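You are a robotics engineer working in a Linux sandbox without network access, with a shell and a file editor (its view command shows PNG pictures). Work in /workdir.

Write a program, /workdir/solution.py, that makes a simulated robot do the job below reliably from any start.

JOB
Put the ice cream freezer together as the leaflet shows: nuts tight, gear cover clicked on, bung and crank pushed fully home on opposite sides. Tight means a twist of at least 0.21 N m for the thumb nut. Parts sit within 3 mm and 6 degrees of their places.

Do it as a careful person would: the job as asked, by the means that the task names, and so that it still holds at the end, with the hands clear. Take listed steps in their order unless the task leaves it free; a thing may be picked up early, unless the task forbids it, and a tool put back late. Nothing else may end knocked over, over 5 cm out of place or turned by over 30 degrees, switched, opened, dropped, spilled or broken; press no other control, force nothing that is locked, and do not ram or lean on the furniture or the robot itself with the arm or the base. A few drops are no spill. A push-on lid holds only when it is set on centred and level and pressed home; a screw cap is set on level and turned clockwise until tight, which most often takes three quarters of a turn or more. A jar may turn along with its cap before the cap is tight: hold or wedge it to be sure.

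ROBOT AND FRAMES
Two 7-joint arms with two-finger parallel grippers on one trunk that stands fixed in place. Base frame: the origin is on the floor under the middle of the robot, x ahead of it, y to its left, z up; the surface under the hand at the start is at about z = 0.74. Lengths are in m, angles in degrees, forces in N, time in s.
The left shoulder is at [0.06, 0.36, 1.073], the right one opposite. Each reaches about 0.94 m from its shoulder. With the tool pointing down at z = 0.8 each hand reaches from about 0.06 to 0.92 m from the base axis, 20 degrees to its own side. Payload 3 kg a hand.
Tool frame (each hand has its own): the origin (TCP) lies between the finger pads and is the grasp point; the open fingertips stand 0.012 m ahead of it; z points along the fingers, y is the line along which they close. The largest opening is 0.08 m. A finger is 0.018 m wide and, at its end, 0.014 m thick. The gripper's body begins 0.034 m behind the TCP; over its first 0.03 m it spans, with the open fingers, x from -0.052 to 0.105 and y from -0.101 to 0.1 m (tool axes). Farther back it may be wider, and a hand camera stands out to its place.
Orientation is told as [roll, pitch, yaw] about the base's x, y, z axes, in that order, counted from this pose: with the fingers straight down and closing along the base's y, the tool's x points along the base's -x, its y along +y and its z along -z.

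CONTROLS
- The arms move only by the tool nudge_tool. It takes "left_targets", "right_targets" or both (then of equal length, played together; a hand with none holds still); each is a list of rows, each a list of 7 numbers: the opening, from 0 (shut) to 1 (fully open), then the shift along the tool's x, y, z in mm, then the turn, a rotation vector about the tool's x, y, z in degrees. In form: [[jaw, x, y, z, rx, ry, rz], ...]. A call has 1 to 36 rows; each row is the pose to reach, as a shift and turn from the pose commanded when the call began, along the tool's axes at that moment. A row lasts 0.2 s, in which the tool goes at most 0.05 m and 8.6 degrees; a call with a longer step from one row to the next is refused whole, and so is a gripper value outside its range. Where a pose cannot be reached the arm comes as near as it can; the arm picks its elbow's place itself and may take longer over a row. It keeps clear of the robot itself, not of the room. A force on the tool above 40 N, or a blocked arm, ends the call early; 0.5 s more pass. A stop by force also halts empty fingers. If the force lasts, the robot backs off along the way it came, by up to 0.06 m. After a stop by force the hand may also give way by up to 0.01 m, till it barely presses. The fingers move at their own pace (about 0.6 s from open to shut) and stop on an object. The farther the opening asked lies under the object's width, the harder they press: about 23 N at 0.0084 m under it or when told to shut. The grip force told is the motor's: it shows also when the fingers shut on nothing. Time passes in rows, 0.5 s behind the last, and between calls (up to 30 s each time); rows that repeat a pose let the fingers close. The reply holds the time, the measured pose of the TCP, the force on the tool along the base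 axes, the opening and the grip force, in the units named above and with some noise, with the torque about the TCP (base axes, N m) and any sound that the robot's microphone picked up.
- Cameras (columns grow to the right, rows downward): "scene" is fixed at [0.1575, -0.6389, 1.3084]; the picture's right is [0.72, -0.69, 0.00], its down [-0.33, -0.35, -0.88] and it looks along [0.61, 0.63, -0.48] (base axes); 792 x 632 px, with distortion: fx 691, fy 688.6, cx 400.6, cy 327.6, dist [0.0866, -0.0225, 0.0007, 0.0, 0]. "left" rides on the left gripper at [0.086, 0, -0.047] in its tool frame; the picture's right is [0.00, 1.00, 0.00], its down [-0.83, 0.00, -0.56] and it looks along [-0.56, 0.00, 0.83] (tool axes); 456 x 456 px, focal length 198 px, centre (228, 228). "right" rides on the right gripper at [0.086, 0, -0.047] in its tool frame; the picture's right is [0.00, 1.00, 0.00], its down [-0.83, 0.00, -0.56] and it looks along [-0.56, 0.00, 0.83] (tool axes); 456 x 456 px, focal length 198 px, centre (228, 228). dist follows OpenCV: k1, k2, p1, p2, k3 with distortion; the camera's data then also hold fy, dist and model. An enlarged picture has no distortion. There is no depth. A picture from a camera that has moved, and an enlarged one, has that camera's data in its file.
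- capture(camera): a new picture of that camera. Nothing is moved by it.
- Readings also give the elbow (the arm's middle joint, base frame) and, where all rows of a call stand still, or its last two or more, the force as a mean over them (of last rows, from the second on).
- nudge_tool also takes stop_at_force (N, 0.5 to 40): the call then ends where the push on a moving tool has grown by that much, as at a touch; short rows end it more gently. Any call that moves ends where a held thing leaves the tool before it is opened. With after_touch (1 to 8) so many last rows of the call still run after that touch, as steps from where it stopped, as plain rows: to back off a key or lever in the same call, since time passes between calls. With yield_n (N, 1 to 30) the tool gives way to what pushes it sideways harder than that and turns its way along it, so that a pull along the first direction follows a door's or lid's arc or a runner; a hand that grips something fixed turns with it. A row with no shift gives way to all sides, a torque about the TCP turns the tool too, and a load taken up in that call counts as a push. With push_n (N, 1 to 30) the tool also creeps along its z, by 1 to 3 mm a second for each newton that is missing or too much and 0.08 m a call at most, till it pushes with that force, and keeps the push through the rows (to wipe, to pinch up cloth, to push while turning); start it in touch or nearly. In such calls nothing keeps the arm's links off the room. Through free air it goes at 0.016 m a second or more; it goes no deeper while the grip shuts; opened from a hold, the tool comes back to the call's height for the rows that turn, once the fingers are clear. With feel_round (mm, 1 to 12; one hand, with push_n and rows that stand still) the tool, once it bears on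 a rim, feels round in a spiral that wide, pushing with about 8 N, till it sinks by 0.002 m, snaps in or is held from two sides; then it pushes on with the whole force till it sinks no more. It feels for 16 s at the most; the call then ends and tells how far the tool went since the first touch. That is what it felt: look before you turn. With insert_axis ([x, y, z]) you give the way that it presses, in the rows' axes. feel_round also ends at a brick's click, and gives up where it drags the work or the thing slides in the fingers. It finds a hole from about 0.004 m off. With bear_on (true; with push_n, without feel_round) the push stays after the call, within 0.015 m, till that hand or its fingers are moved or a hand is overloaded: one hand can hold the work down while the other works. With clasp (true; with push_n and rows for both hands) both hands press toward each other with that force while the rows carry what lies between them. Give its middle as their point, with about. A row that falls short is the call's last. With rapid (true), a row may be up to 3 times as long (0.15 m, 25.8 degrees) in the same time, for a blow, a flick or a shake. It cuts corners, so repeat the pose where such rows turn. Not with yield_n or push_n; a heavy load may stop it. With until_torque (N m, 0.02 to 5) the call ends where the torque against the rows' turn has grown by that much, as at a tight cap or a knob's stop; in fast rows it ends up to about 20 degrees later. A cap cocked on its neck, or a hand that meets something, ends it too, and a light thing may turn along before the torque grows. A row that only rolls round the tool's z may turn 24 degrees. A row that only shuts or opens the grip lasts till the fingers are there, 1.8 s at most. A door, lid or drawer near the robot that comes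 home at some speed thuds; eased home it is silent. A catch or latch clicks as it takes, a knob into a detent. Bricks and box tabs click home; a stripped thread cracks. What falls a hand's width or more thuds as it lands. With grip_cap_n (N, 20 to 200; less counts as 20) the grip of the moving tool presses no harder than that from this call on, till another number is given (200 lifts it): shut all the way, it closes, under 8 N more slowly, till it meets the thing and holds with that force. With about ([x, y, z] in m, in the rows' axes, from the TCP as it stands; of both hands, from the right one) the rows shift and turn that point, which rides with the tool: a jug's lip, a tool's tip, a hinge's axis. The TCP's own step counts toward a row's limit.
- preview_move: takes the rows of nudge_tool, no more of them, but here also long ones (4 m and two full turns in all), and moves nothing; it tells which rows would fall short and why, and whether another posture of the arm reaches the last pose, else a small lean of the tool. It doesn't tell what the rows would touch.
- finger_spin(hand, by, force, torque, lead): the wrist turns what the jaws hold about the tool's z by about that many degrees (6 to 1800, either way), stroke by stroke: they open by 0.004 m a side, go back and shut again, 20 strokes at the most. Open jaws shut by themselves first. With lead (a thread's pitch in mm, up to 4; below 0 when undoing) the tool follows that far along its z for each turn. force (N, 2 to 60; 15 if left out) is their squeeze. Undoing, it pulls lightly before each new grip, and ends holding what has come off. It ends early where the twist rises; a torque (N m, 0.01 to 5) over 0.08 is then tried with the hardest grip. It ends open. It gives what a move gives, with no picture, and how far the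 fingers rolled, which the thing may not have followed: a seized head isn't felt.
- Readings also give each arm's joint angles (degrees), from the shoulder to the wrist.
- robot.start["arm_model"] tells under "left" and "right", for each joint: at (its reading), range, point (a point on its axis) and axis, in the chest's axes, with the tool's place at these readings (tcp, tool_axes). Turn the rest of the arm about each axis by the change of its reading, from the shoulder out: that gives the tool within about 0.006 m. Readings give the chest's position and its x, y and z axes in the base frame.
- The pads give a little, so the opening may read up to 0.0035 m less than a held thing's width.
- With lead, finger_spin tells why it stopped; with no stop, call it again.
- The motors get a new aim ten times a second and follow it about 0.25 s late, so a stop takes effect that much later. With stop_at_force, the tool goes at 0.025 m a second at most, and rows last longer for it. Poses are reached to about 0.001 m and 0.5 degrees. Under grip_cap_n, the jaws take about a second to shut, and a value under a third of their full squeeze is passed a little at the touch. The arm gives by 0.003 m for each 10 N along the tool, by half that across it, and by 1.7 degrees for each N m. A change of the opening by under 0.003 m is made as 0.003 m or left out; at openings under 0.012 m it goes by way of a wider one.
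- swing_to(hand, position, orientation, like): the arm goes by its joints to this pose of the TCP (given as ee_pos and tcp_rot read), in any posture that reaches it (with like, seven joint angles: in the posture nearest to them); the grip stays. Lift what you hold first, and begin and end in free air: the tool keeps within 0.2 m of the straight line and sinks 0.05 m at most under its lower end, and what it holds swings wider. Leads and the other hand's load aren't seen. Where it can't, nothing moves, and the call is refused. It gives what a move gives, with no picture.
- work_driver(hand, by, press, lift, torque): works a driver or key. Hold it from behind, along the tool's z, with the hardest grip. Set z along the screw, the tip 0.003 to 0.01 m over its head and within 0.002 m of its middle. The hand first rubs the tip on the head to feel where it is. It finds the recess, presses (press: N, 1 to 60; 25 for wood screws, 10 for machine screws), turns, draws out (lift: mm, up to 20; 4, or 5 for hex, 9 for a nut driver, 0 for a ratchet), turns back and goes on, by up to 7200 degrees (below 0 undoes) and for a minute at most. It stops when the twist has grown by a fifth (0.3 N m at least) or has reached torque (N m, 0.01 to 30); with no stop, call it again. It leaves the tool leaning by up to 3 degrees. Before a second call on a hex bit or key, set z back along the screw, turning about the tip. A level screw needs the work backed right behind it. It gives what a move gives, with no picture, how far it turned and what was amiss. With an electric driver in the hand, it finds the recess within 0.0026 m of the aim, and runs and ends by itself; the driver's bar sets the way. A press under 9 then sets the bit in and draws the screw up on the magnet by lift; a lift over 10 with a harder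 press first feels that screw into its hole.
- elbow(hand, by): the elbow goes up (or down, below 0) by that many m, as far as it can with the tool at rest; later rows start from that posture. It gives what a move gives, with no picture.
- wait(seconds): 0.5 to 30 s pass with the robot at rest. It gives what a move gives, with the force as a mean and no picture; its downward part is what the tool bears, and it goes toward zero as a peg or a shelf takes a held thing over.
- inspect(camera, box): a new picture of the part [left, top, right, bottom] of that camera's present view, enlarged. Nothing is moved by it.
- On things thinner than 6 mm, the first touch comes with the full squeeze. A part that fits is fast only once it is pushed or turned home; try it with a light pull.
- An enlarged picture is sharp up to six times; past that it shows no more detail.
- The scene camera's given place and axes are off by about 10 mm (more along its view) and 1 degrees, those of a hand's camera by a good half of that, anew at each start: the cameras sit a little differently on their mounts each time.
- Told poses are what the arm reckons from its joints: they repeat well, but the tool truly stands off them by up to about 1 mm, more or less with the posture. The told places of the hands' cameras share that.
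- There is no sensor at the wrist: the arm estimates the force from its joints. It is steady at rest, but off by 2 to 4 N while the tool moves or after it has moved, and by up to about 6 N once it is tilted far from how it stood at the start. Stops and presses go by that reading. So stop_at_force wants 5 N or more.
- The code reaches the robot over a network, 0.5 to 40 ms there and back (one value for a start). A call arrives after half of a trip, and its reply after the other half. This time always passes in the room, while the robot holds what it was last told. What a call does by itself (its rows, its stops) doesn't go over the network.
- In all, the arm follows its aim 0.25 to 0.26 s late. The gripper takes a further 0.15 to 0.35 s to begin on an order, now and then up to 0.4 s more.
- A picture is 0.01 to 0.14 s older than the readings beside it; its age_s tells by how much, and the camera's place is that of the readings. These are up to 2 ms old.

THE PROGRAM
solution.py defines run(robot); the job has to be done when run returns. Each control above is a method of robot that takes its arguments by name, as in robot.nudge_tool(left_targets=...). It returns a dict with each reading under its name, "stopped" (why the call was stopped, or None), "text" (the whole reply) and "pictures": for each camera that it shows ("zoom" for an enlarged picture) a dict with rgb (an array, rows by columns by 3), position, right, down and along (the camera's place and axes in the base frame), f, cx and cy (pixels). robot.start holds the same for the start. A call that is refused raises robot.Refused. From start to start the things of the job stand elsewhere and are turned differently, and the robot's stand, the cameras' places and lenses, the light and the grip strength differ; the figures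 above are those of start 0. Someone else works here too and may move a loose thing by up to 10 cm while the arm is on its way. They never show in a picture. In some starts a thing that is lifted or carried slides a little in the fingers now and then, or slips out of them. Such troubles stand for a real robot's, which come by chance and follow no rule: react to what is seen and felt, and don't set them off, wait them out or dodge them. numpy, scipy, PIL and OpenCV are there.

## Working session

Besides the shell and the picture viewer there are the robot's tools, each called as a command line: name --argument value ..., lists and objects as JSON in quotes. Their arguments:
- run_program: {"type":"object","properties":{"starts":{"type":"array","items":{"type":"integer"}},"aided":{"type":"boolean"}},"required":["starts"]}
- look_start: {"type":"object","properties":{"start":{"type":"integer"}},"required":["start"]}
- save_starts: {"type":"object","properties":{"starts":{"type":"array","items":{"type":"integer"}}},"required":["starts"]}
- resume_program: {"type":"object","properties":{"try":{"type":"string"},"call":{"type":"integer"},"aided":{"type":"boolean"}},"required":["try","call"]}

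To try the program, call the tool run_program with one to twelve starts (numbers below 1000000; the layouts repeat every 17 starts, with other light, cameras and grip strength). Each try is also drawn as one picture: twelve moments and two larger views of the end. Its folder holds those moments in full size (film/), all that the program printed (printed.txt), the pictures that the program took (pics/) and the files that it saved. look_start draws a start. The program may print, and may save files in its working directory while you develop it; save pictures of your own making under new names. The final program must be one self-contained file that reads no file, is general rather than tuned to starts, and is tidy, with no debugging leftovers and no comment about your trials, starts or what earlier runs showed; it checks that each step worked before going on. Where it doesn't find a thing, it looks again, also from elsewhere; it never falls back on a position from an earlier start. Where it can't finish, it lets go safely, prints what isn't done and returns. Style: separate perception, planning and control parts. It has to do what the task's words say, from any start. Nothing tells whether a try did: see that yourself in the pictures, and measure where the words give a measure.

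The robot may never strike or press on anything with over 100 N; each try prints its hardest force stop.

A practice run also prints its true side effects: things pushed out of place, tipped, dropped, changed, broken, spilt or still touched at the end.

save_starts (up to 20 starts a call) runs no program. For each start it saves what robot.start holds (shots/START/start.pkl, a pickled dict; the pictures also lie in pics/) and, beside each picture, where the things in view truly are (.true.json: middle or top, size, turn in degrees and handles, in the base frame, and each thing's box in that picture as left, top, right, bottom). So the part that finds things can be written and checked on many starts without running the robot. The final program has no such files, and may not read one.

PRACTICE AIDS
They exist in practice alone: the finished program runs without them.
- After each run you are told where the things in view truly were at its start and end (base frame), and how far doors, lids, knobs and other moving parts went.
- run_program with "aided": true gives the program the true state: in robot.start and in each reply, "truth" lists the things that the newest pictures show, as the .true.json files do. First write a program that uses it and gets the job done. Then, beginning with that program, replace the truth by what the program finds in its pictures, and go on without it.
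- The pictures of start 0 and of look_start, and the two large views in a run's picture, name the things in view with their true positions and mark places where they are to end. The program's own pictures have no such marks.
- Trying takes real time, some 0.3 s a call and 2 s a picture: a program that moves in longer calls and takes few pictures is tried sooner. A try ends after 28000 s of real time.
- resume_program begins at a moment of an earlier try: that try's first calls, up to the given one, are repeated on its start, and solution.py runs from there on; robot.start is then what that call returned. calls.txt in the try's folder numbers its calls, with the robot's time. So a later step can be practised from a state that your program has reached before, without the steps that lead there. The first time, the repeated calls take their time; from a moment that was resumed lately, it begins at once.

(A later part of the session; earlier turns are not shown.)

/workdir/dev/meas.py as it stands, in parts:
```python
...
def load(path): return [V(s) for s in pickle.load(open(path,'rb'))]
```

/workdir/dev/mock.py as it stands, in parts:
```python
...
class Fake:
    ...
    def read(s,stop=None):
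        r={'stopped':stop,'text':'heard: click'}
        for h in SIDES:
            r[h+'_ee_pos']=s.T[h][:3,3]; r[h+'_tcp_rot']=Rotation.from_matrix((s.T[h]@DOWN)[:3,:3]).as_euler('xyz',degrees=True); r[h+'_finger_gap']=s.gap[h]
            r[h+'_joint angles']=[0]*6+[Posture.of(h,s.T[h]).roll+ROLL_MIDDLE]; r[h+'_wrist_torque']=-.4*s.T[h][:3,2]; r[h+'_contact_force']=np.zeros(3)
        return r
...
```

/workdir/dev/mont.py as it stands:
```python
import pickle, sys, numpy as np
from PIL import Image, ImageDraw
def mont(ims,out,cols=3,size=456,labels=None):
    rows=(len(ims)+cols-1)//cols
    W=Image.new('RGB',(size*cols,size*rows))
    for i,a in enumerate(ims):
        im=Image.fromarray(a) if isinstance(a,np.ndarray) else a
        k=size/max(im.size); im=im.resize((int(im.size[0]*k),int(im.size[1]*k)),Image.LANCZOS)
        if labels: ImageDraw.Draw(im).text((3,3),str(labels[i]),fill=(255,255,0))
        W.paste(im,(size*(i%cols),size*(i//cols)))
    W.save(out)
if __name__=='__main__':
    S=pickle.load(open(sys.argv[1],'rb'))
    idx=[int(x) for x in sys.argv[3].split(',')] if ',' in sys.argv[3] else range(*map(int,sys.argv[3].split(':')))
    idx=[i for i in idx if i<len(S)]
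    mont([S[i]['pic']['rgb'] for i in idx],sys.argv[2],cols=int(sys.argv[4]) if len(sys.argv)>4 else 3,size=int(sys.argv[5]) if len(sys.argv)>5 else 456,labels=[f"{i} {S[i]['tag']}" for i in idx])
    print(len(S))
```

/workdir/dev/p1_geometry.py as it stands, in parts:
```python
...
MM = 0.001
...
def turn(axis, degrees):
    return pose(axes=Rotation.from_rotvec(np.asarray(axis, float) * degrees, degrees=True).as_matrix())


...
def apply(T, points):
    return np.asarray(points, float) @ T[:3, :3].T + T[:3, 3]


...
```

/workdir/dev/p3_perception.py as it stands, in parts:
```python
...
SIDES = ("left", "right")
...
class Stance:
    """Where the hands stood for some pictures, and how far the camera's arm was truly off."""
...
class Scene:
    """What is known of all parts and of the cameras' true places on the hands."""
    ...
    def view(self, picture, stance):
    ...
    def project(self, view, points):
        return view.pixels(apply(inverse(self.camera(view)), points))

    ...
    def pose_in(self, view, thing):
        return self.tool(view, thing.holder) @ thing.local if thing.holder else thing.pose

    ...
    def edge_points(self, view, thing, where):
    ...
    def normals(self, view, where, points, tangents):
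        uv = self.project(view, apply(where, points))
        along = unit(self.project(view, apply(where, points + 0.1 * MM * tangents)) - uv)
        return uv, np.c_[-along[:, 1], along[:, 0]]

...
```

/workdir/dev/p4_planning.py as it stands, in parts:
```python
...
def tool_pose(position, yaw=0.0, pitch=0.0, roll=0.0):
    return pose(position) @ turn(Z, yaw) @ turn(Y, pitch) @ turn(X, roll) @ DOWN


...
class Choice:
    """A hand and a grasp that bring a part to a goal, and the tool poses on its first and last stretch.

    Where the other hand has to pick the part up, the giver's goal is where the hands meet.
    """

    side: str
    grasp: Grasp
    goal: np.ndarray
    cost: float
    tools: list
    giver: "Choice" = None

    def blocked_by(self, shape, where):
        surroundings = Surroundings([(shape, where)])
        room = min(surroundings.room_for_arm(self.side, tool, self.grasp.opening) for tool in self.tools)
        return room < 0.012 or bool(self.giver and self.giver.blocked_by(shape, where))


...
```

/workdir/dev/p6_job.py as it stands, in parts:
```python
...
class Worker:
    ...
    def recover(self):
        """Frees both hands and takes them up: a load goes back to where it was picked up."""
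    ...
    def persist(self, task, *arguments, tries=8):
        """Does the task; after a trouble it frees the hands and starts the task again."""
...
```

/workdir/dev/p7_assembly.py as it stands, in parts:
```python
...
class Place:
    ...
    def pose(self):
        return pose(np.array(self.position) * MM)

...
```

```bash
cd /workdir/dev; cat harness.py; cat mock2.py; cat mock.py; cat build.py; cat x.py; cat lg.sh
```

```text
# ---- development harness (not part of the final program) ----
import pickle, time, base64, traceback, re
class Tap:
    def __init__(s, robot, n0): s.r=robot; s.n=n0; s.start=robot.start; s.Refused=robot.Refused; s.truth={}; s.log=open('log.txt','w'); s.clock=0
    def __getattr__(s, name):
        def f(**k):
            t=time.time()
            try: r=getattr(s.r,name)(**k)
            finally: s.n+=1
            s.clock=r.get('clock',s.clock)
            for x in r.get('truth') or []: s.truth[x['name']+(str(sum('nut' in y['name'] and y['centre'][1]>x['centre'][1] for y in r['truth'])) if 'nut' in x['name'] else '')]=x
            if name not in('inspect','capture','preview_move'):
                h=k.get('hand') or ('left' if 'left_targets' in k else 'right'); rows=k.get(h+'_targets',[])
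                rest=' | '.join(l for l in r['text'].split('\n') if l and not l.startswith(('left_','right_','chest','clock','left joints allow','right joints allow','stopped')))
                print(s.n,name,h,len(rows),np.round(rows[-1],1).tolist() if rows else '',{a:b for a,b in k.items() if 'targets' not in a},'->',r[h+'_ee_pos'],r[h+'_tcp_rot'],'F',r[h+'_contact_force'],'gap',r[h+'_finger_gap'],round(r[h+'_grip_force']),'t',s.clock,(r['stopped'] or '').replace('; the commanded pose is now the measured one','').replace('the force on the tool changed by as much as was asked','FORCE'),rest,(lambda o:('OTHER',r[o+'_ee_pos'],r[o+'_contact_force']) if np.linalg.norm(r[o+'_contact_force'])>6 else '')('left' if h=='right' else 'right'),'%.1fs'%(time.time()-t),file=s.log,flush=True)
            return r
        return f
JOB=None; SHOTS=[]
def say(*a): print('##',f'[{JOB.rig.robot.n}]',*a,file=JOB.rig.robot.log,flush=True)
def state_of(job):
    sc=job.scene; nm=lambda c: getattr(c,'side',None) or getattr(c,'name',None)
    return dict(things={n:(t.local,nm(t.carrier)) for n,t in sc.things.items()},mounts=sc.mounts,tc=sc.table_colours,op={s:h.opening for s,h in job.hands.items()},held={s:h.held_width for s,h in job.hands.items()},
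        n=job.rig.robot.n,reading={k:v for k,v in job.rig.reading.items() if k not in('pictures',)},to_do=job.to_do,seen={t.name:p for t,p in job.last_seen.items()},picked={t.name:(p,nm(c)) for t,(p,c) in job.picked_from.items()},bracing=nm(job.bracing))
def checkpoint(name):
    pickle.dump(state_of(JOB),open(f'ck_{name}.pkl','wb')); say('checkpoint',name)
def restore(job,st):
    sc=job.scene; by=lambda c: job.hands.get(c) or sc.things.get(c)
    for n,(l,c) in st['things'].items(): sc[n].local=l; sc[n].carrier=by(c)
    sc.mounts=st['mounts']; sc.table_colours=st['tc']
    for s,h in job.hands.items(): h.opening=st['op'][s]; h.held_width=st.get('held',{}).get(s,0)
    sc['frame'].landmark='frame' not in st['to_do']; job.to_do=list(st.get('to_do',job.to_do)); job.last_seen={sc[n]:p if p.ndim==2 else pose(p) for n,p in st.get('seen',{}).items()}; job.picked_from={sc[n]:(p,by(c)) for n,(p,c) in st.get('picked',{}).items()}; job.bracing=by(st.get('bracing'))
    if 'left_ee_pos' not in job.rig.reading: job.rig.reading=st['reading']
def fmt(T): return 'None' if T is None else '%s rot %s'%(np.round(T[:3,3]/MM,1),np.round(Rotation.from_matrix(T[:3,:3]).as_euler('xyz',degrees=True),1))
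def overlay(sc,view,things,k=1):
    im=cv2.resize(view.rgb,None,fx=k,fy=k,interpolation=cv2.INTER_CUBIC).copy()
    for t in things:
        if not t.known: continue
        w=sc.pose_in(view,t); P=sc.edge_points(view,t,w)[0]
        for u in sc.project(view,apply(w,P)): cv2.circle(im,tuple(int(x) for x in ((u+.5)*k-.5)*16),14*k,(255,0,255),-1,cv2.LINE_AA,4)
    return im
NV=[0]
def dump(views,things,tag):
    for v in views:
        NV[0]+=1; im=overlay(JOB.scene,v,things); cv2.putText(im,f'{NV[0]} {tag}',(3,14),0,.5,(255,255,0),1)
        cv2.imwrite(f'v{NV[0]:03d}.jpg',im[...,::-1],[1,90])
_vi=View.__init__
def _init(s,p,st): _vi(s,p,st); s.picture=p
View.__init__=_init
def wrap_method(cls,name,before=None,after=None):
    raw=cls.__dict__[name]; static=isinstance(raw,staticmethod); f=raw.__func__ if static else raw
    def g(*a,**k):
        if before: before(*a,**k)
        r=f(*a,**k)
        if after: after(r,*a,**k)
        return r
    setattr(cls,name,staticmethod(g) if static else g)
LAST=[None]
wrap_method(Scene,'agreement',after=lambda r,*a:LAST.__setitem__(0,r))
def _shown(r,s,thing,views):
    print('#  agree',thing.name,np.round(LAST[0],2),'' if r else 'NO',getattr(thing.carrier,'side',None) or getattr(thing.carrier,'name',''),fmt(thing.local),'v%d'%(NV[0]+1),file=JOB.rig.robot.log,flush=True); dump(views[-3:],[thing],thing.name)
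wrap_method(Scene,'shows',after=_shown)
def _found(r,s,thing,views):
    say('find',thing.name,len(views),fmt(thing.local),np.round(s.agreement(thing,views),2) if r else '')
    if JOB.last_seen: dump(views[-2:],[thing],'find '+thing.name)
wrap_method(Scene,'find',after=_found)
def truth(*names):
    for k,t in JOB.rig.robot.truth.items():
        if any(n in k for n in names): say('TRUTH',k,t['centre'],t['yaw'],t['tilt'],t['foot_top_z'])
def _trouble(s,*a):
    Exception.__init__(s,*a); say('TROUBLE',*a,[f'{f.name}' for f in traceback.extract_stack()[:-1] if f.name not in('g','<module>','run','experiment','build','persist')][-5:]); print(JOB.rig.robot.n,JOB.to_do[:1],*a)
Trouble.__init__=_trouble
wrap_method(Assembly,'fit',before=lambda s,t:(checkpoint(t.name.replace(' ','')+'_%d'%s.rig.robot.n)),after=lambda r,s,t:(say('DONE',t.name,fmt(t.local),'short %.1f'%(s.short(t)/MM),'clicks',s.rig.clicks),truth('tub',t.kind)))
wrap_method(Worker,'recover',before=lambda s:checkpoint('recover_%d'%s.rig.robot.n))
wrap_method(Worker,'grip',before=lambda s,h,t,g:say('grip',t.name,h.side,fmt(t.pose@g.tool)))
wrap_method(Worker,'set_down',before=lambda s,h,w,c=None:say('set_down',s.load_of(h).name,fmt(w)))
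wrap_method(Worker,'let_go',before=lambda s,h,o,c=None,*a,**k:c and say('release',s.load_of(h).name,fmt(inverse(s.seat_of(s.load_of(h)))@s.load_of(h).pose)))
wrap_method(Hand,'stir',before=lambda h,w,r:say('FEEL',JOB.load_of(h).name,fmt(inverse(JOB.seat_of(JOB.load_of(h)))@JOB.load_of(h).pose)))
wrap_method(Assembly,'holds_fast',after=lambda r,h:say('holds_fast',r))
def _ident(r,s,thing,views,place):
    say('identify',thing.name,np.round(place/MM),fmt(thing.local),'tumbled' if r and thing.tumbled else '')
    keep(f'id_{JOB.rig.robot.n}',views,thing=thing.name,place=place)
def keep(name,views,**k):
    pickle.dump(dict(state=state_of(JOB),views=[({a:b for a,b in v.picture.items()},v.stance.side,v.stance.tools,v.stance.gaps,id(v.stance)) for v in views],**k),open(f'views_{name}.pkl','wb'))
wrap_method(Scene,'identify',after=_ident)
wrap_method(Scene,'suspects',after=lambda r,s,t,v,near:(say('suspects',t.name,np.round(np.array(r)/MM).tolist(),'near',np.round(near/MM)),keep(f'su_{JOB.rig.robot.n}',v,thing=t.name,near=near)))
wrap_method(Worker,'take_over',before=lambda s,g,t,c:say('take_over',t.name,g.side,'A',fmt(c.giver.goal@c.giver.grasp.tool@DOWN),'B',fmt(c.giver.goal@c.grasp.tool@DOWN)))
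def run(robot):
    global JOB
    np.set_printoptions(suppress=True,linewidth=200)
    st=pickle.loads(base64.b64decode(STATE)) if STATE else None
    JOB=Assembly(Tap(robot,st['n'] if st else 0)); t=time.time()
    if st:
        restore(JOB,st); d=[np.linalg.norm(np.subtract(JOB.rig.reading[h+'_ee_pos'],st['reading'][h+'_ee_pos'])) for h in SIDES]
        say('replay off by',np.round(np.array(d)/MM,1))
        if max(d)>.006: print('DIVERGED'); return
    try: experiment(JOB); print('ALL DONE')
    except Exception as e: print('STOP',JOB.rig.robot.n,repr(e),[f'{f.name}:{f.lineno}' for f in traceback.extract_tb(e.__traceback__)][2:]); say(traceback.format_exc())
    finally:
        if not JOB.to_do or st is None: JOB.withdraw()
    say('real s',round(time.time()-t))
def go_on(j,tries=8):
    while j.to_do:
        j.rig.clicks=0; j.persist(j.fit,j.scene[j.to_do[0]],tries=tries); j.to_do.pop(0)
# dry run of righting: layout, part, rest index, seed
import sys
args=sys.argv[1:]; sys.argv=sys.argv[:1]; __name__='m'
exec(open('mock.py').read())
def scenario(k,name,ri,seed):
    global J
    LOG.clear(); R=Fake(); J=Assembly(R); J.closing=None; sc=J.scene; t=time.time()
    for n,T in layout(k).items():
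        if n in sc.things: sc[n].put(T)
    sc['dasher'].put(sc['dasher'].pose,sc['block'])
    for h in J.hands.values(): J.park(h)
    sc['tub'].put(PLACES[name].station if name!='bung' else sc['tub'].pose)
    for n in ORDER[:ORDER.index(name)]: sc[n].put(sc['tub'].pose@PLACES[n].pose,sc['tub']); J.to_do.pop(0)
    for n in ('first nut','second nut'):
        if n in J.to_do and name!='bung': sc[n].put(flat(*{'first nut':(.61,.22),'second nut':(.61,-.12)}[n],TABLE))
    th=sc[name]; rng=np.random.RandomState(seed*100+k); others=J.surroundings([th])
    for i in range(200):
        w=th.lying(*(th.spot[:2]+rng.normal(0,.03+i*.001,2)),rng.uniform(0,360),th.rests[ri]); o=apply(w,np.vstack(th.shape.hulls()))
        if others.room_for(th.shape,w)>.002 and o[:,0].min()>.53 and o[:,0].max()<.95: break
    th.put(w); where0=fmt(w); n=len(grasps_for(th))
    try: J.fit(th); res='ok'
    except Exception as e: res='FAIL %r %s'%(e,[f'{f.name}:{f.lineno}' for f in traceback.extract_tb(e.__traceback__)][-4:])
    print(f'{k}/{name}/{ri}/{seed} {where0} grasps {n}: {res} calls {R.n} {time.time()-t:.0f}s\n   ',' '.join(LOG))
    seen=set()
    for f in R.flags:
        if f[0] not in seen: seen.add(f[0]); print('    flag',*f)
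    sys.stdout.flush()
for a in args:
    k,name,ri,seed=a.split('/'); scenario(int(k),name.replace('_',' '),int(ri),int(seed))
# kinematic dry run: perfect perception, no physics
exec(open('load.py').read())
import warnings; warnings.simplefilter('ignore')
import json,sys,time,traceback
np.set_printoptions(suppress=True,linewidth=200)
def fmt(T): return '%s rot %s'%(np.round(T[:3,3]/MM).astype(int),np.round(Rotation.from_matrix(T[:3,:3]).as_euler('xyz',degrees=True)).astype(int))
def true_pose(t):
    n=t['name'].split()[-1]; x,y,z=t['centre']
    T=flat(x,y,t['foot_top_z'][0],t['yaw'])
    if n=='frame': T=T@shift(-.035)
    if n=='tub': T=T@shift(-.003)
    if n=='crank': T=flat(x,y,.752,t['yaw'])@turn(X,90)@shift(-.028,0,.036)
    return n,T
def layout(k):
    seen={}
    for f in glob.glob(f'../shots/{k}/pics/000_*.true.json'):
        for t in json.load(open(f))['things']: seen[t['name'],tuple(t['centre'])]=t
    out={}
    for t in sorted(seen.values(),key=lambda t:t['centre'][1]):
        n,T=true_pose(t)
        if n=='nut': n='second nut' if 'first nut' in out else 'first nut'
        out[n]=T
    if 'block' not in out: out['block']=moved(out['dasher'],-.004*Z)
    return out
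class Fake:
    class Refused(Exception): pass
    def __init__(s):
        s.T={'left':tool_pose((.516,.283,1.079)),'right':tool_pose((.66,-.19,1.139))}; s.gap={h:.08 for h in SIDES}; s.n=0; s.rows=0; s.pics=0; s.flags=[]; s.j7={h:0 for h in SIDES}; s.start=s.read()
    def read(s,stop=None):
        r={'stopped':stop,'text':'heard: click'}
        for h in SIDES:
            r[h+'_ee_pos']=s.T[h][:3,3]; r[h+'_tcp_rot']=Rotation.from_matrix((s.T[h]@DOWN)[:3,:3]).as_euler('xyz',degrees=True); r[h+'_finger_gap']=s.gap[h]
            r[h+'_joint angles']=[0]*6+[Posture.of(h,s.T[h]).roll+ROLL_MIDDLE]; r[h+'_wrist_torque']=-.4*s.T[h][:3,2]; r[h+'_contact_force']=np.zeros(3)
        return r
    def wait(s,**k): return s.read()
    def nudge_tool(s,**k):
        s.n+=1; h='left' if 'left_targets' in k else 'right'; rows=np.array(k[h+'_targets']); T0=s.T[h]; prev=T0; s.rows+=len(rows)
        assert 1<=len(rows)<=36,len(rows)
        hand=J.hands[h]; load=J.load_of(hand)
        for row in rows:
            T=T0@twist(np.r_[row[1:4]*MM,np.radians(row[4:])]); d,a=apart(prev,T); r=rotation_of(inverse(prev)@T)
            assert d<=.05 and (a<=8.6 or (a<=24.001 and abs(r[2])>.99*a and d<.002)),(d,a)
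            p=Posture.of(h,T)
            if not p.possible(0): s.flags.append((s.n,h,'posture slack %.0f bend %.0f roll %.0f swivel %.0f'%(p.slack/MM,p.bend,p.roll,p.swivel),where()))
            prev=T
            if load is None or load.name!='tub': pass
            s.T[h]=T
        if 'until_torque' in k: return s.read('torque')
        if k.get('stop_at_force',0)>30: return s.read('force')
        w=rows[-1][0]*.08
        if w<1e-6:
            near=[(apart(s.T[h],t.pose@g.tool)[0],g.width) for t in J.scene.known() if t.kind not in('stud','block') for g in usual_grasps(t)] if s.gap[h]>0 and not load else []
            if J.closing is not None: near=[(0,J.closing)]; J.closing=None
            w=s.gap[h] if load else min(near)[1] if near and min(near)[0]<.004 else 0
        s.gap[h]=w
        return s.read()
def where(): return '>'.join(f.name for f in traceback.extract_stack() if f.name in('fit','plan','bring_tub','slide_tub','set_aside','make_room','insert','brace','tighten','press_home','review','grip','park','travel','let_go','set_down','pick_up','recover','search','take_over','square_dasher'))
LOG=[]
def wrapm(cls,name,f):
    o=getattr(cls,name)
    def g(*a,**k): f(*a,**k); return o(*a,**k)
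    setattr(cls,name,g)
wrapm(Worker,'grip',lambda s,h,t,g:LOG.append('%s/%s'%(t.name.replace(' nut',''),h.side[0])))
wrapm(Worker,'set_down',lambda s,h,w,c=None:LOG.append('(down %d,%d)'%tuple(w[:2,3]/MM)))
wrapm(Hand,'take_hold',lambda h,w:setattr(J,'closing',w))
wrapm(Worker,'take_over',lambda s,g,t,c:LOG.append('HANDOVER %s A %s B %s'%(g.side,fmt(c.giver.goal@c.giver.grasp.tool@DOWN),fmt(c.giver.goal@c.grasp.tool@DOWN))))
def _tr(s,*a): Exception.__init__(s,*a); LOG.append('!!%s [%s]'%(a[0],where()))
Trouble.__init__=_tr
def _look(s,h,*a): s.rig.robot.pics+=len(a); return []
Worker.look=_look
Assembly.holds_fast=staticmethod(lambda h:True)
Scene.confirm=lambda s,*a,**k:True
Scene.track=lambda s,*a,**k:True
Scene.track_tub=lambda s,*a,**k:True
Scene.track_fitted=lambda s,*a,**k:True
Scene.find=lambda s,t,v:(t.put(s.last[t]),True)[1]
def displace(sc,rng,t):
    others=Surroundings([(o.shape,o.pose) for o in sc.known([t]) if o.carrier is not t])
    for _ in range(50):
        a=rng.uniform(0,6.28); w=moved(t.pose,rng.uniform(.04,.1)*np.array([np.cos(a),np.sin(a),0])); o=apply(w,np.vstack(t.shape.hulls()))
        if others.room_for(t.shape,w)>.005 and o[:,0].min()>.53 and o[:,0].max()<.93: t.put(w); return 'moved %s to %s'%(t.name,fmt(w))
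def dry(k,seed=0):
    global J
    LOG.clear(); R=Fake(); J=Assembly(R); J.closing=None; sc=J.scene; t=time.time(); note=''
    def survey():
        for n,T in layout(k).items():
            if n in sc.things: sc[n].put(T)
        sc['dasher'].put(sc['dasher'].pose,sc['block'])
        if seed:
            rng=np.random.RandomState(seed*100+k)
            for n in rng.choice([n for n in ORDER if n!='dasher'],2,replace=False): LOG.append(str(displace(sc,rng,sc[n])))
        for h in J.hands.values(): J.park(h)
    J.survey=survey; J.search=lambda t:(_ for _ in ()).throw(RuntimeError('lost '+t.name))
    J.persist=lambda task,*a,tries=0:task(*a)
    try: J.build(); J.withdraw(); res='ok'
    except Exception as e: res='FAIL %r %s'%(e,[f'{f.name}:{f.lineno}' for f in traceback.extract_tb(e.__traceback__)][-4:])
    print(f'layout {k}/{seed}: {res} calls {R.n} rows {R.rows} pics {R.pics} {time.time()-t:.0f}s\n   ',' '.join(LOG))
    seen=set()
    for f in R.flags:
        if f[0] not in seen: seen.add(f[0]); print('    flag',*f)
    sys.stdout.flush()
if __name__=='__main__':
    for a in sys.argv[1:]:
        dry(*map(int,a.split('/')))
import sys,glob,base64,pickle,os
os.chdir(os.path.dirname(os.path.abspath(__file__)))
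src=''.join(open(f).read() for f in sorted(glob.glob('p[0-9]_*.py')))
if len(sys.argv)>1:
    st=''
    if len(sys.argv)>2:
        b=open(f'../runs/{sys.argv[2]}/ck_{sys.argv[3]}.pkl','rb').read(); d=pickle.loads(b); d['n']+=int(sys.argv[4]) if len(sys.argv)>4 else 0; b=pickle.dumps(d); st=base64.b64encode(b).decode(); print('resume',sys.argv[2],'call',pickle.loads(b)['n'])
    src+=open('harness.py').read()+f'\nSTATE={st!r}\n'+open(sys.argv[1]).read()
compile(src,'s','exec'); open('../solution.py','w').write(src)
def experiment(j):
    j.build()
#!/bin/bash
# lg.sh RUN from to : compact log
awk -v a=${2:-0} -v b=${3:-99999} '{ if ($1 ~ /^[0-9]+$/) n=$1; if (n>=a && n<=b) print }' ../runs/$1/log.txt | sed -e 's/nudge_tool //; s/, / /g; s/  */ /g; s/ [0-9.]*s$//; s/{} //; s/|* *hardest press.*//; s/; the commanded pose now lies on the row.s line as far along as the tool got//' | cut -c1-${4:-260}
```

```bash
cd /workdir/dev; export OMP_NUM_THREADS=1; sed -i 's/    giver: "Choice" = None/    giver: object = None/' p4_planning.py
(timeout 560 python3 mock2.py 0/first_nut/2/0 0/first_nut/1/0 0/gear/1/0 0/gear/3/0 0/cover/1/0 0/cover/2/0 > /tmp/m1.txt 2>&1 &) ; timeout 560 python3 mock2.py 0/bung/1/0 0/dasher/1/0 0/dasher/2/0 0/can/1/0 0/frame/1/0 0/crank/1/0 > /tmp/m2.txt 2>&1; sleep 5; cat /tmp/m1.txt /tmp/m2.txt | cut -c1-600
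```

```text
0/first nut/2/0 [663 232 755] rot [180   0  37] grasps 24: ok calls 80 36s
    tub/r first/l HANDOVER left A [ 630  280 1020] rot [-180   70  -90] B [ 630  268 1024] rot [ 69 -14   5] (down 570,220) tub/l first/l
0/first nut/1/0 [673 240 754] rot [143  90   0] grasps 12: ok calls 55 29s
    first/l HANDOVER left A [630 280 940] rot [-180   70 -120] B [627 275 945] rot [ 25   0 -30] (down 670,-160) first/r
0/gear/1/0 [719 455 762] rot [180  47  37] grasps 13: ok calls 49 33s
    gear/l HANDOVER left A [630 280 940] rot [-180  -70   60] B [626 272 959] rot [ 25   0 -30] (down 630,-140) gear/r
0/bung/1/0 [610 304 758] rot [-47 -90   0] grasps 40: ok calls 98 33s
    first/l (down 610,-140) bung/l HANDOVER left A [630 280 940] rot [-90  90   0] B [630 249 940] rot [  0  55 -90] (down 571,323) second/l (down 610,220) tub/l bung/l
0/dasher/1/0 [831 517 780] rot [127  90   0] grasps 15: ok calls 31 4s
    dasher/l HANDOVER left A [ 630 -200  940] rot [ 16 -26 -49] B [ 651 -224  955] rot [ 30  60 -15]
0/dasher/2/0 [770 382 776] rot [  90   60 -175] grasps 14: ok calls 32 4s
    dasher/l HANDOVER left A [ 630 -200  940] rot [ 16 -26 -49] B [ 651 -224  955] rot [56 39 19]
0/can/1/0 [767 194 786] rot [-43  90   0] grasps 8: FAIL Trouble('no grasp serves for the can') ['scenario:21', 'fit:118', 'plan:298'] calls 2 34s
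    !!the can is not where it should be [fit>plan] !!no grasp serves for the can [fit>plan]
0/frame/1/0 [783 -92 777] rot [180   4 167] grasps 19: ok calls 68 18s
    tub/l frame/r HANDOVER right A [ 630  280 1020] rot [ 31 -42  48] B [ 645  294 1043] rot [ 120   64 -167] (down 790,620) tub/r frame/l
0/crank/1/0 [ 783 -313  752] rot [ -90    0 -143] grasps 12: ok calls 60 14s
    crank/r HANDOVER right A [ 630 -200  940] rot [-126  -54 -134] B [ 675 -206 1009] rot [  54  -54 -134] (down 576,-215) crank/r
```

```bash
cd /workdir/dev; cat /tmp/m1.txt | cut -c1-500 | tail -6; ls ../runs | tail -20; ls ../runs/033_start52/*.pkl ../runs/033_start56/*.pkl ../runs/028_start1/*.pkl | xargs -n1 basename | tr '\n' ' '
```

```text
0/first nut/2/0 [663 232 755] rot [180   0  37] grasps 24: ok calls 80 36s
    tub/r first/l HANDOVER left A [ 630  280 1020] rot [-180   70  -90] B [ 630  268 1024] rot [ 69 -14   5] (down 570,220) tub/l first/l
0/first nut/1/0 [673 240 754] rot [143  90   0] grasps 12: ok calls 55 29s
    first/l HANDOVER left A [630 280 940] rot [-180   70 -120] B [627 275 945] rot [ 25   0 -30] (down 670,-160) first/r
0/gear/1/0 [719 455 762] rot [180  47  37] grasps 13: ok calls 49 33s
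    gear/l HANDOVER left A [630 280 940] rot [-180  -70   60] B [626 272 959] rot [ 25   0 -30] (down 630,-140) gear/r
027_start1
028_start1
029_start1
030_start1
031_start37
031_start38
031_start39
031_start42
032_start43
032_start44
032_start47
032_start50
033_start44
033_start50
033_start51
033_start52
033_start53
033_start54
033_start55
033_start56
ck_cover_459.pkl ck_cover_474.pkl ck_cover_492.pkl ck_firstnut_328.pkl ck_gear_435.pkl ck_recover_470.pkl ck_recover_488.pkl ck_secondnut_352.pkl ck_bung_20.pkl ck_can_124.pkl ck_dasher_161.pkl ck_firstnut_241.pkl ck_firstnut_256.pkl ck_firstnut_267.pkl ck_firstnut_307.pkl ck_firstnut_316.pkl ck_firstnut_325.pkl ck_firstnut_334.pkl ck_firstnut_343.pkl ck_frame_213.pkl ck_lid_183.pkl ck_recover_252.pkl ck_recover_263.pkl ck_recover_304.pkl ck_recover_313.pkl ck_recover_322.pkl ck_recover_331.pkl ck_recover_340.pkl ck_recover_349.pkl ck_bung_20.pkl ck_bung_68.pkl ck_can_127.pkl ck_can_154.pkl ck_dasher_181.pkl ck_dasher_195.pkl ck_dasher_211.pkl ck_dasher_227.pkl ck_dasher_243.pkl ck_dasher_259.pkl ck_dasher_275.pkl ck_dasher_291.pkl ck_recover_150.pkl ck_recover_192.pkl ck_recover_208.pkl ck_recover_225.pkl ck_recover_241.pkl ck_recover_257.pkl ck_recover_273.pkl ck_recover_289.pkl ck_recover_305.pkl ck_recover_65.pkl 
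```

```bash
cd /workdir/dev; sleep 100; pgrep -af mock2; cat /tmp/m1.txt | cut -c1-500 | tail -n +7
```

```text
0/gear/3/0 [714 451 762] rot [180   0  37] grasps 144: ok calls 51 35s
    gear/l HANDOVER left A [ 630  280 1020] rot [-113  -28   11] B [ 630  260 1027] rot [ 54  54 -31] (down 790,-140) gear/r
0/cover/1/0 [ 855 -250  777] rot [180  52  37] grasps 15: ok calls 49 24s
    cover/r HANDOVER right A [ 630 -200  940] rot [180  70 120] B [ 625 -192  974] rot [ -5  -9 -30] (down 630,-140) cover/r
0/cover/2/0 [ 841 -260  782] rot [180   0  37] grasps 168: FAIL Trouble('no clear way for the left hand') ['pick_up:198', 'g:61', 'take_over:211', 'travel:50'] calls 11 29s
    cover/r HANDOVER right A [ 630 -200 1100] rot [180  70 135] B [ 611 -181 1119] rot [-36 -45   0] !!no clear way for the left hand [fit>plan>set_aside>pick_up>take_over>travel]
```

```bash
cd /workdir/dev; ./lg.sh 033_start52 240 266 220; cat > x.py <<E
def experiment(j):
    j.recover()
    j.persist(j.fit,j.scene[j.to_do[0]],tries=3)
E
python3 build.py x.py 033_start52 recover_252
```

```text
242 right 3 [0.6 44.6 -24.8 36.1 0.1 0.1 -19.6] -> [0.6481 -0.0026 1.0054] [-0.2 0.2 64.9] F [2.0 1.9 0.8] gap 0.0477 0 t 467.9
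243 right 11 [0.6 139.8 -23.5 182.5 -0.1 -0.3 -55.1] {'stop_at_force': 15} -> [0.6101 -0.1391 0.8239] [0.0 0.0 120.1] F [1.6 0.0 0.3] gap 0.0477 0 t 478.6
# agree first nut [0.96 0.93] [ 610.1 -138.6 740. ] rot [-0. -0. 0.] v80
245 right 2 [0.6 -0.4 -0.3 35.4 0.0 0.0 0.1] -> [0.6102 -0.1385 0.7876] [0.0 0.0 120.1] F [0.7 1.1 0.1] gap 0.0477 0 t 479.6
246 right 2 [0.6 0.1 0.1 26.1 0.0 0.0 0.1] {'stop_at_force': 10} -> [0.6104 -0.1386 0.7618] [0.1 0.0 119.6] F [1.8 1.8 1.5] gap 0.0477 0 t 481.2
247 right 1 [0.6 -0.1 0.2 8.3 0.1 0.0 -0.4] {'stop_at_force': 10} -> [0.6093 -0.1391 0.7537] [0.1 0.0 120.2] F [2.1 1.7 0.2] gap 0.0477 0 t 482.1
248 right 2 [0.0 0.0 0.0 0.0 0.0 0.0 0.0] -> [0.6092 -0.1392 0.7536] [0.1 0.0 120.2] F [2.1 2.0 0.1] gap 0.0273 27 t 483.4
249 right 3 [0.0 0.0 0.0 -10.0 0.0 0.0 0.0] -> [0.6099 -0.1392 0.764] [0.1 0.0 120.2] F [-0.5 0.1 -2.0] gap 0.0273 27 t 484.5
250 right 3 [0.0 0.0 0.0 -20.0 0.0 0.0 0.0] -> [0.61 -0.1389 0.784] [0.1 0.0 120.2] F [1.1 0.4 -1.4] gap 0.0273 27 t 485.7
# agree first nut [0.96 0.94] right [-0.2 -0.1 14.5] rot [180. 0.4 -59.8] v81
252 right 13 [0.0 -36.5 -176.8 -192.2 -0.0 -0.3 -15.8] -> [0.6159 -0.1346 0.9453] [0.0 -0.4 120.7] F [-0.3 1.3 -1.1] gap 0.0095 0 t 487.8 stopped in row 7 (right hand): the held thing left the tool heard: thud
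## [252] TROUBLE the load slipped out of the right hand ['fit' 'insert' 'travel' 'follow' 'play']
## [252] checkpoint recover_252
253 wait right 0 {'seconds': 1} -> [0.616 -0.1344 0.9455] [0.0 -0.4 120.7] F [-0.4 0.8 -0.7] gap 0.0 20 t 489.4
254 left 2 [0.9 0.0 0.0 0.0 0.0 0.0 0.0] -> [0.4207 0.4996 1.1215] [-0.1 5.3 -25.1] F [-0.3 -0.3 -0.1] gap 0.0715 0 t 490.5
## [254] TROUBLE the first nut is not where it should be ['_run_module_as_main' '_run_code' 'recover' 'lose']
255 right 2 [0.2 0.0 0.0 0.0 0.0 0.0 0.0] -> [0.616 -0.1344 0.9455] [0.0 -0.4 120.7] F [-0.4 0.7 -0.9] gap 0.0121 0 t 491.8
256 right 3 [0.2 -0.4 0.0 -54.5 0.0 0.0 0.0] -> [0.6157 -0.1342 1.0001] [0.0 -0.4 120.7] F [0.7 0.8 -0.9] gap 0.0121 0 t 493.0
## [256] checkpoint firstnut_256
257 right 7 [0.2 52.6 -19.8 -120.3 0.2 0.4 50.7] -> [0.6603 -0.17 1.1192] [0.1 0.0 70.0] F [-0.5 1.6 1.0] gap 0.0121 0 t 495.0
259 right 15 [0.2 -127.2 89.2 -0.6 -10.0 6.3 114.7] -> [0.6195 -0.0201 1.1193] [-0.2 9.7 -45.2] F [1.2 -1.0 -1.1] gap 0.0121 0 t 498.6
## [260] find first nut 2 [ 588. -263. 740.] rot [-0. -0. 0.] [0.79 0.8 ]
## [260] grip first nut right [ 588. -263. 753.5] rot [-180. -0. -15.]
261 right 11 [0.6 -78.4 -76.3 105.8 11.2 -3.4 -82.5] -> [0.6078 -0.1152 1.0027] [0.2 5.5 38.5] F [0.2 1.0 -0.6] gap 0.048 0 t 501.8
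262 right 16 [0.6 89.8 -104.0 188.3 6.2 -2.8 -126.4] {'stop_at_force': 15} -> [0.5872 -0.2638 0.8239] [0.2 0.2 164.7] F [0.0 2.2 1.2] gap 0.048 0 t 511.7
# agree first nut [0.44 0.93] NO [ 590. -265. 740.] rot [-0. -0. 0.] v84
## [263] TROUBLE the first nut is not where it should be ['fit' 'insert' 'pick_up' 'grip' 'lose']
## [263] checkpoint recover_263
264 wait right 0 {'seconds': 1} -> [0.5873 -0.2637 0.824] [0.2 0.2 164.6] F [0.0 2.1 1.1] gap 0.048 0 t 513.3
265 left 2 [1.0 0.0 0.0 0.0 0.0 0.0 0.0] -> [0.4207 0.4996 1.1215] [-0.1 5.3 -25.1] F [-1.9 0.8 1.1] gap 0.0794 0 t 514.7
266 right 2 [0.8 0.0 0.0 0.0 0.0 0.0 0.0] -> [0.5873 -0.2637 0.824] [0.2 0.2 164.6] F [0.1 1.9 1.2] gap 0.0601 0 t 516.0
resume 033_start52 call 252
```

resume_program --try "033_start52" --call 252

```text
start 52: the program ran to its end; ended at 600 s after 57 calls; force stops 0; side effects: none; picture: runs/034_start52/film.png
truly, at the start (base frame, m): wooden freezer tub middle [0.806, 0.104, 0.839], turned -84.0 degrees; cream can middle [0.8, 0.302, 0.81], turned -78.0 degrees; dasher middle [0.79, 0.429, 0.841], turned -96.0 degrees; can lid middle [0.666, 0.331, 0.754], turned -91.0 degrees; gear frame middle [0.747, -0.123, 0.755], turned -82.0 degrees; drive gear middle [0.587, 0.436, 0.751], turned -82.0 degrees; freezer crank middle [0.684, -0.297, 0.752], turned -68.0 degrees; wooden bung middle [0.592, 0.221, 0.75], turned -92.0 degrees; gear cover middle [0.838, -0.323, 0.761], turned -13.0 degrees; thumb nut middle [0.595, 0.16, 0.747], turned -4.0 degrees; thumb nut middle [0.584, 0.031, 0.747], turned -2.0 degrees
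truly, at the end (base frame, m): wooden freezer tub middle [0.668, 0.05, 0.839], turned -134.0 degrees; cream can middle [0.669, 0.052, 0.824], turned -93.0 degrees; dasher middle [0.67, 0.053, 0.855], turned -134.0 degrees; can lid middle [0.669, 0.053, 0.9], turned -98.0 degrees; gear frame middle [0.646, 0.028, 0.933], turned -135.0 degrees; drive gear middle [0.587, 0.436, 0.751], turned -82.0 degrees; freezer crank middle [0.684, -0.297, 0.752], turned -68.0 degrees; wooden bung middle [0.746, 0.131, 0.845], turned -135.0 degrees; gear cover middle [0.838, -0.323, 0.761], turned -13.0 degrees; thumb nut middle [0.63, 0.26, 0.747], turned -35.0 degrees; thumb nut middle [0.593, -0.26, 0.747], turned -78.0 degrees
254 ['first nut'] the first nut is not where it should be
265 ['first nut'] the first nut is not where it should be
265 ['first nut'] no grasp serves for the first nut
278 ['first nut'] the first nut is not where it should be
278 ['first nut'] no grasp serves for the first nut
309 ['first nut'] the first nut is not where it should be
STOP 309 Trouble('the first nut is not where it should be') ['persist:2006', 'g:2564', 'fit:2143', 'insert:2393', 'pick_up:1918', 'g:2564', 'grip:1882']
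```

```bash
cd /workdir/dev; ./lg.sh 034_start52 252 320 200 | grep -v "^[0-9]* \(left\|right\|wait\)" | head -50; ls ../runs/034_start52 | tr '\n' ' '
```

```text
## [254] TROUBLE the first nut is not where it should be ['_run_module_as_main' '_run_code' 'recover' 'lose']
## [256] checkpoint firstnut_256
## [260] suspects first nut [[588.0 -258.0] [576.0 -274.0]] near [ 616. -134.]
# agree first nut [0.73 0.94] [ 587.7 -263.9 734.9] rot [ 0.3 -0.1 -5.9] v1
## [265] identify first nut [ 588. -258.] [ 587.7 -263.9 734.9] rot [ 0.3 -0.1 -5.9] tumbled
## [265] TROUBLE the first nut is not where it should be ['_run_module_as_main' '_run_code' 'fit' 'plan' 'lose']
## [265] TROUBLE no grasp serves for the first nut ['_run_module_as_main' '_run_code' 'fit' 'plan']
## [265] checkpoint recover_265
## [269] checkpoint firstnut_269
## [273] suspects first nut [[588.0 -266.0] [1028.0 -454.0]] near [ 588. -264.]
# agree first nut [0.73 0.95] [ 587.7 -264.2 735.1] rot [-0. -0.2 -0.9] v3
## [278] identify first nut [ 588. -266.] [ 587.7 -264.2 735.1] rot [-0. -0.2 -0.9] tumbled
## [278] TROUBLE the first nut is not where it should be ['_run_module_as_main' '_run_code' 'fit' 'plan' 'lose']
## [278] TROUBLE no grasp serves for the first nut ['_run_module_as_main' '_run_code' 'fit' 'plan']
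## [278] checkpoint recover_278
## [281] checkpoint firstnut_281
## [285] suspects first nut [[588.0 -262.0] [996.0 -430.0]] near [ 588. -264.]
# agree first nut [0.68 0.95] [ 590.5 -266.6 739. ] rot [ -9.2 -11. 1.4] v5
## [290] identify first nut [ 588. -262.] [ 590.5 -266.6 739. ] rot [ -9.2 -11. 1.4] tumbled
## [290] grip first nut right [ 589.1 -265. 755.7] rot [-177.7 -0.9 150.2]
# agree first nut [0.62 0.87] [ 586.5 -263.2 739. ] rot [ -9.2 -11. 14.5] v7
# agree first nut [0.68 0.88] right [-1.3 -0.8 17.8] rot [176.5 4.5 149.9] v8
## [301] set_down first nut [ 590. -260. 740.] rot [ 0. 0. 31.4]
# agree first nut [0.53 0.91] [ 589.5 -259.2 740. ] rot [ 0. 0. 31.4] v9
## [307] grip first nut right [ 589.5 -259.2 753.5] rot [180. 0. -13.6]
# agree first nut [0.5 0.9] NO [ 595.3 -260. 740. ] rot [ 0. 0. 31.4] v10
## [309] TROUBLE the first nut is not where it should be ['fit' 'insert' 'pick_up' 'grip' 'lose']
## [309] Traceback (most recent call last):
 File "solution.py" line 2607 in run
 try: experiment(JOB); print('ALL DONE')
 ~~~~~~~~~~^^^^^
 File "solution.py" line 2619 in experiment
 j.persist(j.fit,j.scene[j.to_do[0]],tries=3)
 ~~~~~~~~~^^^^^^^^^^^^^^^^^^^^^^^^^^^^^^^^^^^
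 File "solution.py" line 2006 in persist
 return task(*arguments)
 File "solution.py" line 2564 in g
 r=f(*a,**k)
 File "solution.py" line 2143 in fit
 self.insert(thing choice)
 ~~~~~~~~~~~^^^^^^^^^^^^^^^
 File "solution.py" line 2393 in insert
 hand = self.pick_up(thing choice)
 File "solution.py" line 1918 in pick_up
 self.grip(hand thing choice.grasp)
 ~~~~~~~~~^^^^^^^^^^^^^^^^^^^^^^^^^^^
 File "solution.py" line 2564 in g
 r=f(*a,**k)
 File "solution.py" line 1882 in grip
 raise self.lose(thing)
calls.txt ck_firstnut_256.pkl ck_firstnut_269.pkl ck_firstnut_281.pkl ck_recover_252.pkl ck_recover_265.pkl ck_recover_278.pkl film film.png log.txt pics printed.txt solution.py v001.jpg v002.jpg v003.jpg v004.jpg v005.jpg v006.jpg v007.jpg v008.jpg v009.jpg v010.jpg views_id_265.pkl views_id_278.pkl views_id_290.pkl views_su_260.pkl views_su_273.pkl views_su_285.pkl 
```

```bash
cd /workdir/dev; cat vm.py; python3 vm.py 034_start52 1:10 4 400
```

```text
import sys,glob
from mont import mont
from PIL import Image
d='../runs/'+sys.argv[1]; fs=sorted(glob.glob(d+'/v*.jpg'))
if len(sys.argv)>2:
    idx=[int(x) for x in sys.argv[2].split(',')] if ',' in sys.argv[2] else range(*map(int,sys.argv[2].split(':')))
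    fs=[d+'/v%03d.jpg'%i for i in idx if d+'/v%03d.jpg'%i in fs]
c=int(sys.argv[3]) if len(sys.argv)>3 else 4
mont([Image.open(f) for f in fs],'/tmp/a.png',min(c,len(fs)),int(sys.argv[4]) if len(sys.argv)>4 else 400); print(len(fs))
9
```

View /tmp/a.png

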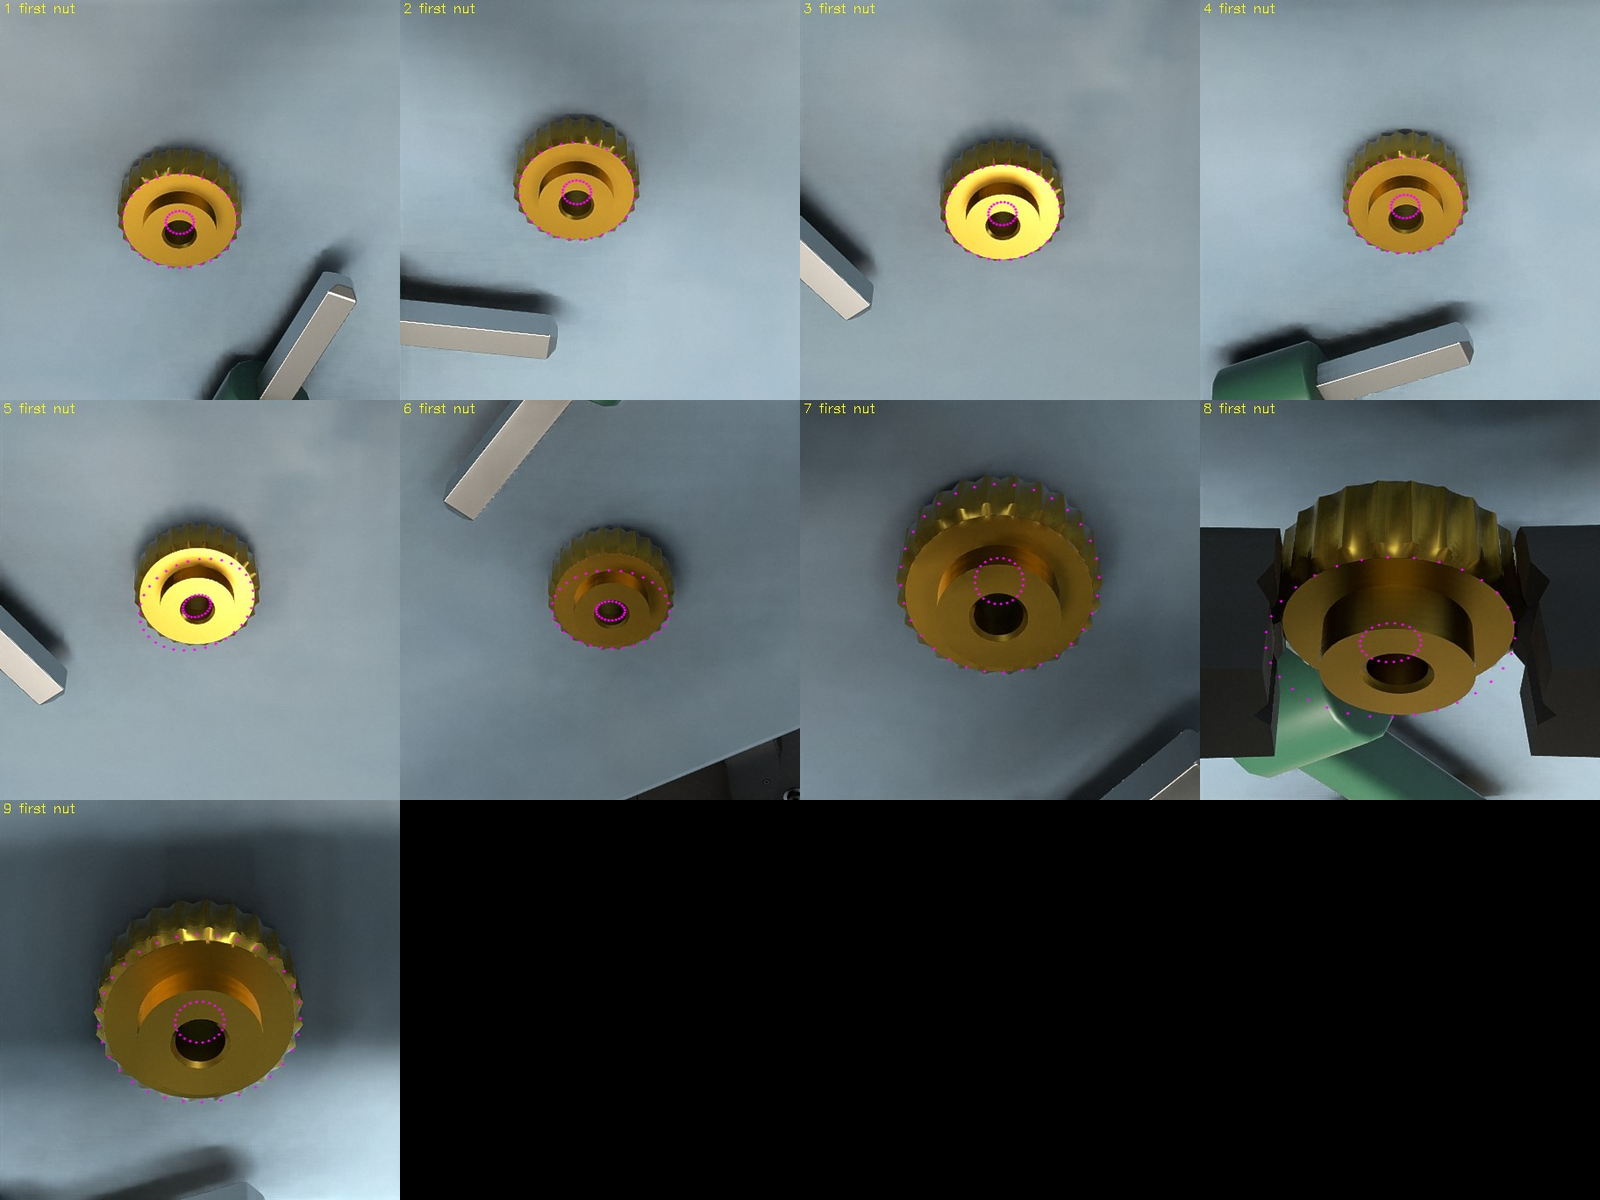

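```bash
cd /workdir/dev; cat load.py off.py; cat > vw.py <<'E'
# offline access to saved views
exec(open('load.py').read())
import pickle,sys,types,time
np.set_printoptions(suppress=True,linewidth=200)
def fmt(T): return 'None' if T is None else '%s rot %s'%(np.round(T[:3,3]/MM,1),np.round(Rotation.from_matrix(T[:3,:3]).as_euler('xyz',degrees=True),1))
def load_views(path):
    d=pickle.load(open(path if path.startswith('/') else '../runs/'+path,'rb')); st=d['state']; sc=Scene()
    hands={s:types.SimpleNamespace(side=s,pose=tool_pose(st['reading'][s+'_ee_pos'],*st['reading'][s+'_tcp_rot'][::-1])) for s in SIDES}
    for n,(l,c) in st['things'].items(): sc[n].local=l; sc[n].carrier=hands.get(c) or sc.things.get(c)
    sc.mounts=st['mounts']; sc.table_colours=st['tc']; stances={}; views=[]
    for pic,side,tools,gaps,key in d['views']:
        views.append(sc.view(pic,stances.setdefault(key,Stance(side,tools,gaps))))
    return sc,views,d
def overlay(sc,view,things,k=1):
    im=cv2.resize(view.rgb,None,fx=k,fy=k,interpolation=cv2.INTER_CUBIC).copy()
    for t in things:
        if not t.known: continue
        w=sc.pose_in(view,t); P=sc.edge_points(view,t,w)[0]
        for u in sc.project(view,apply(w,P)): cv2.circle(im,tuple(int(x) for x in ((u+.5)*k-.5)*16),14*k,(255,0,255),-1,cv2.LINE_AA,4)
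    return im
def sheet(ims,cols=4,size=400,path='/tmp/a.png'):
    from mont import mont; from PIL import Image
    mont([Image.fromarray(i) for i in ims],path,min(cols,len(ims)),size)
def ring_map(sc,views,wheres,rs,zs):
    out=np.zeros((len(zs),len(rs))); a=np.arange(90)*2*np.pi/90; c,s=np.cos(a),np.sin(a)
    for v,w in zip(views,wheres):
        gx,gy=(cv2.Sobel(v.image,cv2.CV_32F,i,1-i,scale=1/8) for i in (1,0))
        for i,z in enumerate(zs):
            P=np.stack([rs[:,None]*c,rs[:,None]*s,0*rs[:,None]*c+z],-1)*MM; T=np.broadcast_to(np.stack([-s,c,0*a],-1),P.shape)
            uv,n=sc.normals(v,w,P.reshape(-1,3),T.reshape(-1,3)); m=uv.reshape(len(rs),90,2).astype(np.float32); n=n.reshape(len(rs),90,2)
            X_,Y_=(cv2.remap(g,m,None,cv2.INTER_LINEAR) for g in (gx,gy))
            al=np.linalg.norm(X_*n[...,:1]+Y_*n[...,1:],axis=-1); ac=np.linalg.norm(X_*n[...,1:]-Y_*n[...,:1],axis=-1)
            out[i]+=np.sqrt(np.maximum(al-ac,0)).mean(1)/len(views)
    return out
def peaks(M,rs,zs,n=12):
    from scipy.ndimage import maximum_filter
    ii=np.argwhere((M==maximum_filter(M,size=(9,7)))); ii=sorted(ii,key=lambda p:-M[tuple(p)])[:n]
    return [(round(float(rs[j]),1),round(float(zs[i]),1),round(float(M[i,j]),2)) for i,j in ii]
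E
cat > /tmp/r1.py <<'E'
exec(open('vw.py').read())
for f in ('265','278','290'):
    sc,views,d=load_views(f'034_start52/views_id_{f}.pkl')
    w=pose((.5877,-.264,.755))@turn(X,180)
    rs,zs=np.arange(1,16,.1),np.arange(-3,17,.1)
    print(peaks(ring_map(sc,views,[w]*2,rs,zs),rs,zs,7))
E
OMP_NUM_THREADS=1 python3 /tmp/r1.py
```

```text
import glob,os
D=os.path.dirname(os.path.abspath(__file__))
for _f in sorted(glob.glob(D+'/p[0-9]_*.py')): exec(compile(open(_f).read(),_f,'exec'))
exec(open('load.py').read())
import pickle,time
np.set_printoptions(suppress=True,linewidth=200)
def fmt(T): return '%s rot %s'%(np.round(T[:3,3]/MM,1),np.round(Rotation.from_matrix(T[:3,:3]).as_euler('xyz',degrees=True),1))
class R:
    Refused=Exception
def job_from(path):
    st=pickle.load(open(path,'rb')); r=R(); r.start=dict(st['reading'])
    job=(globals().get('Assembly') or Worker)(r); sc=job.scene
    for n,(l,c) in st['things'].items(): sc[n].local=l; sc[n].carrier=job.hands.get(c) or sc.things.get(c)
    sc.mounts=st['mounts']; sc.table_colours=st['tc']
    for s,h in job.hands.items(): h.opening=st['op'][s]
    sc['frame'].landmark='frame' not in st.get('to_do',['frame']); job.to_do=list(st.get('to_do',[]))
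    return jobTraceback (most recent call last):
  File "/tmp/r1.py", line 1, in <module>
    exec(open('vw.py').read())
    ~~~~^^^^^^^^^^^^^^^^^^^^^^
  File "<string>", line 4, in <module>
NameError: name 'np' is not defined
```

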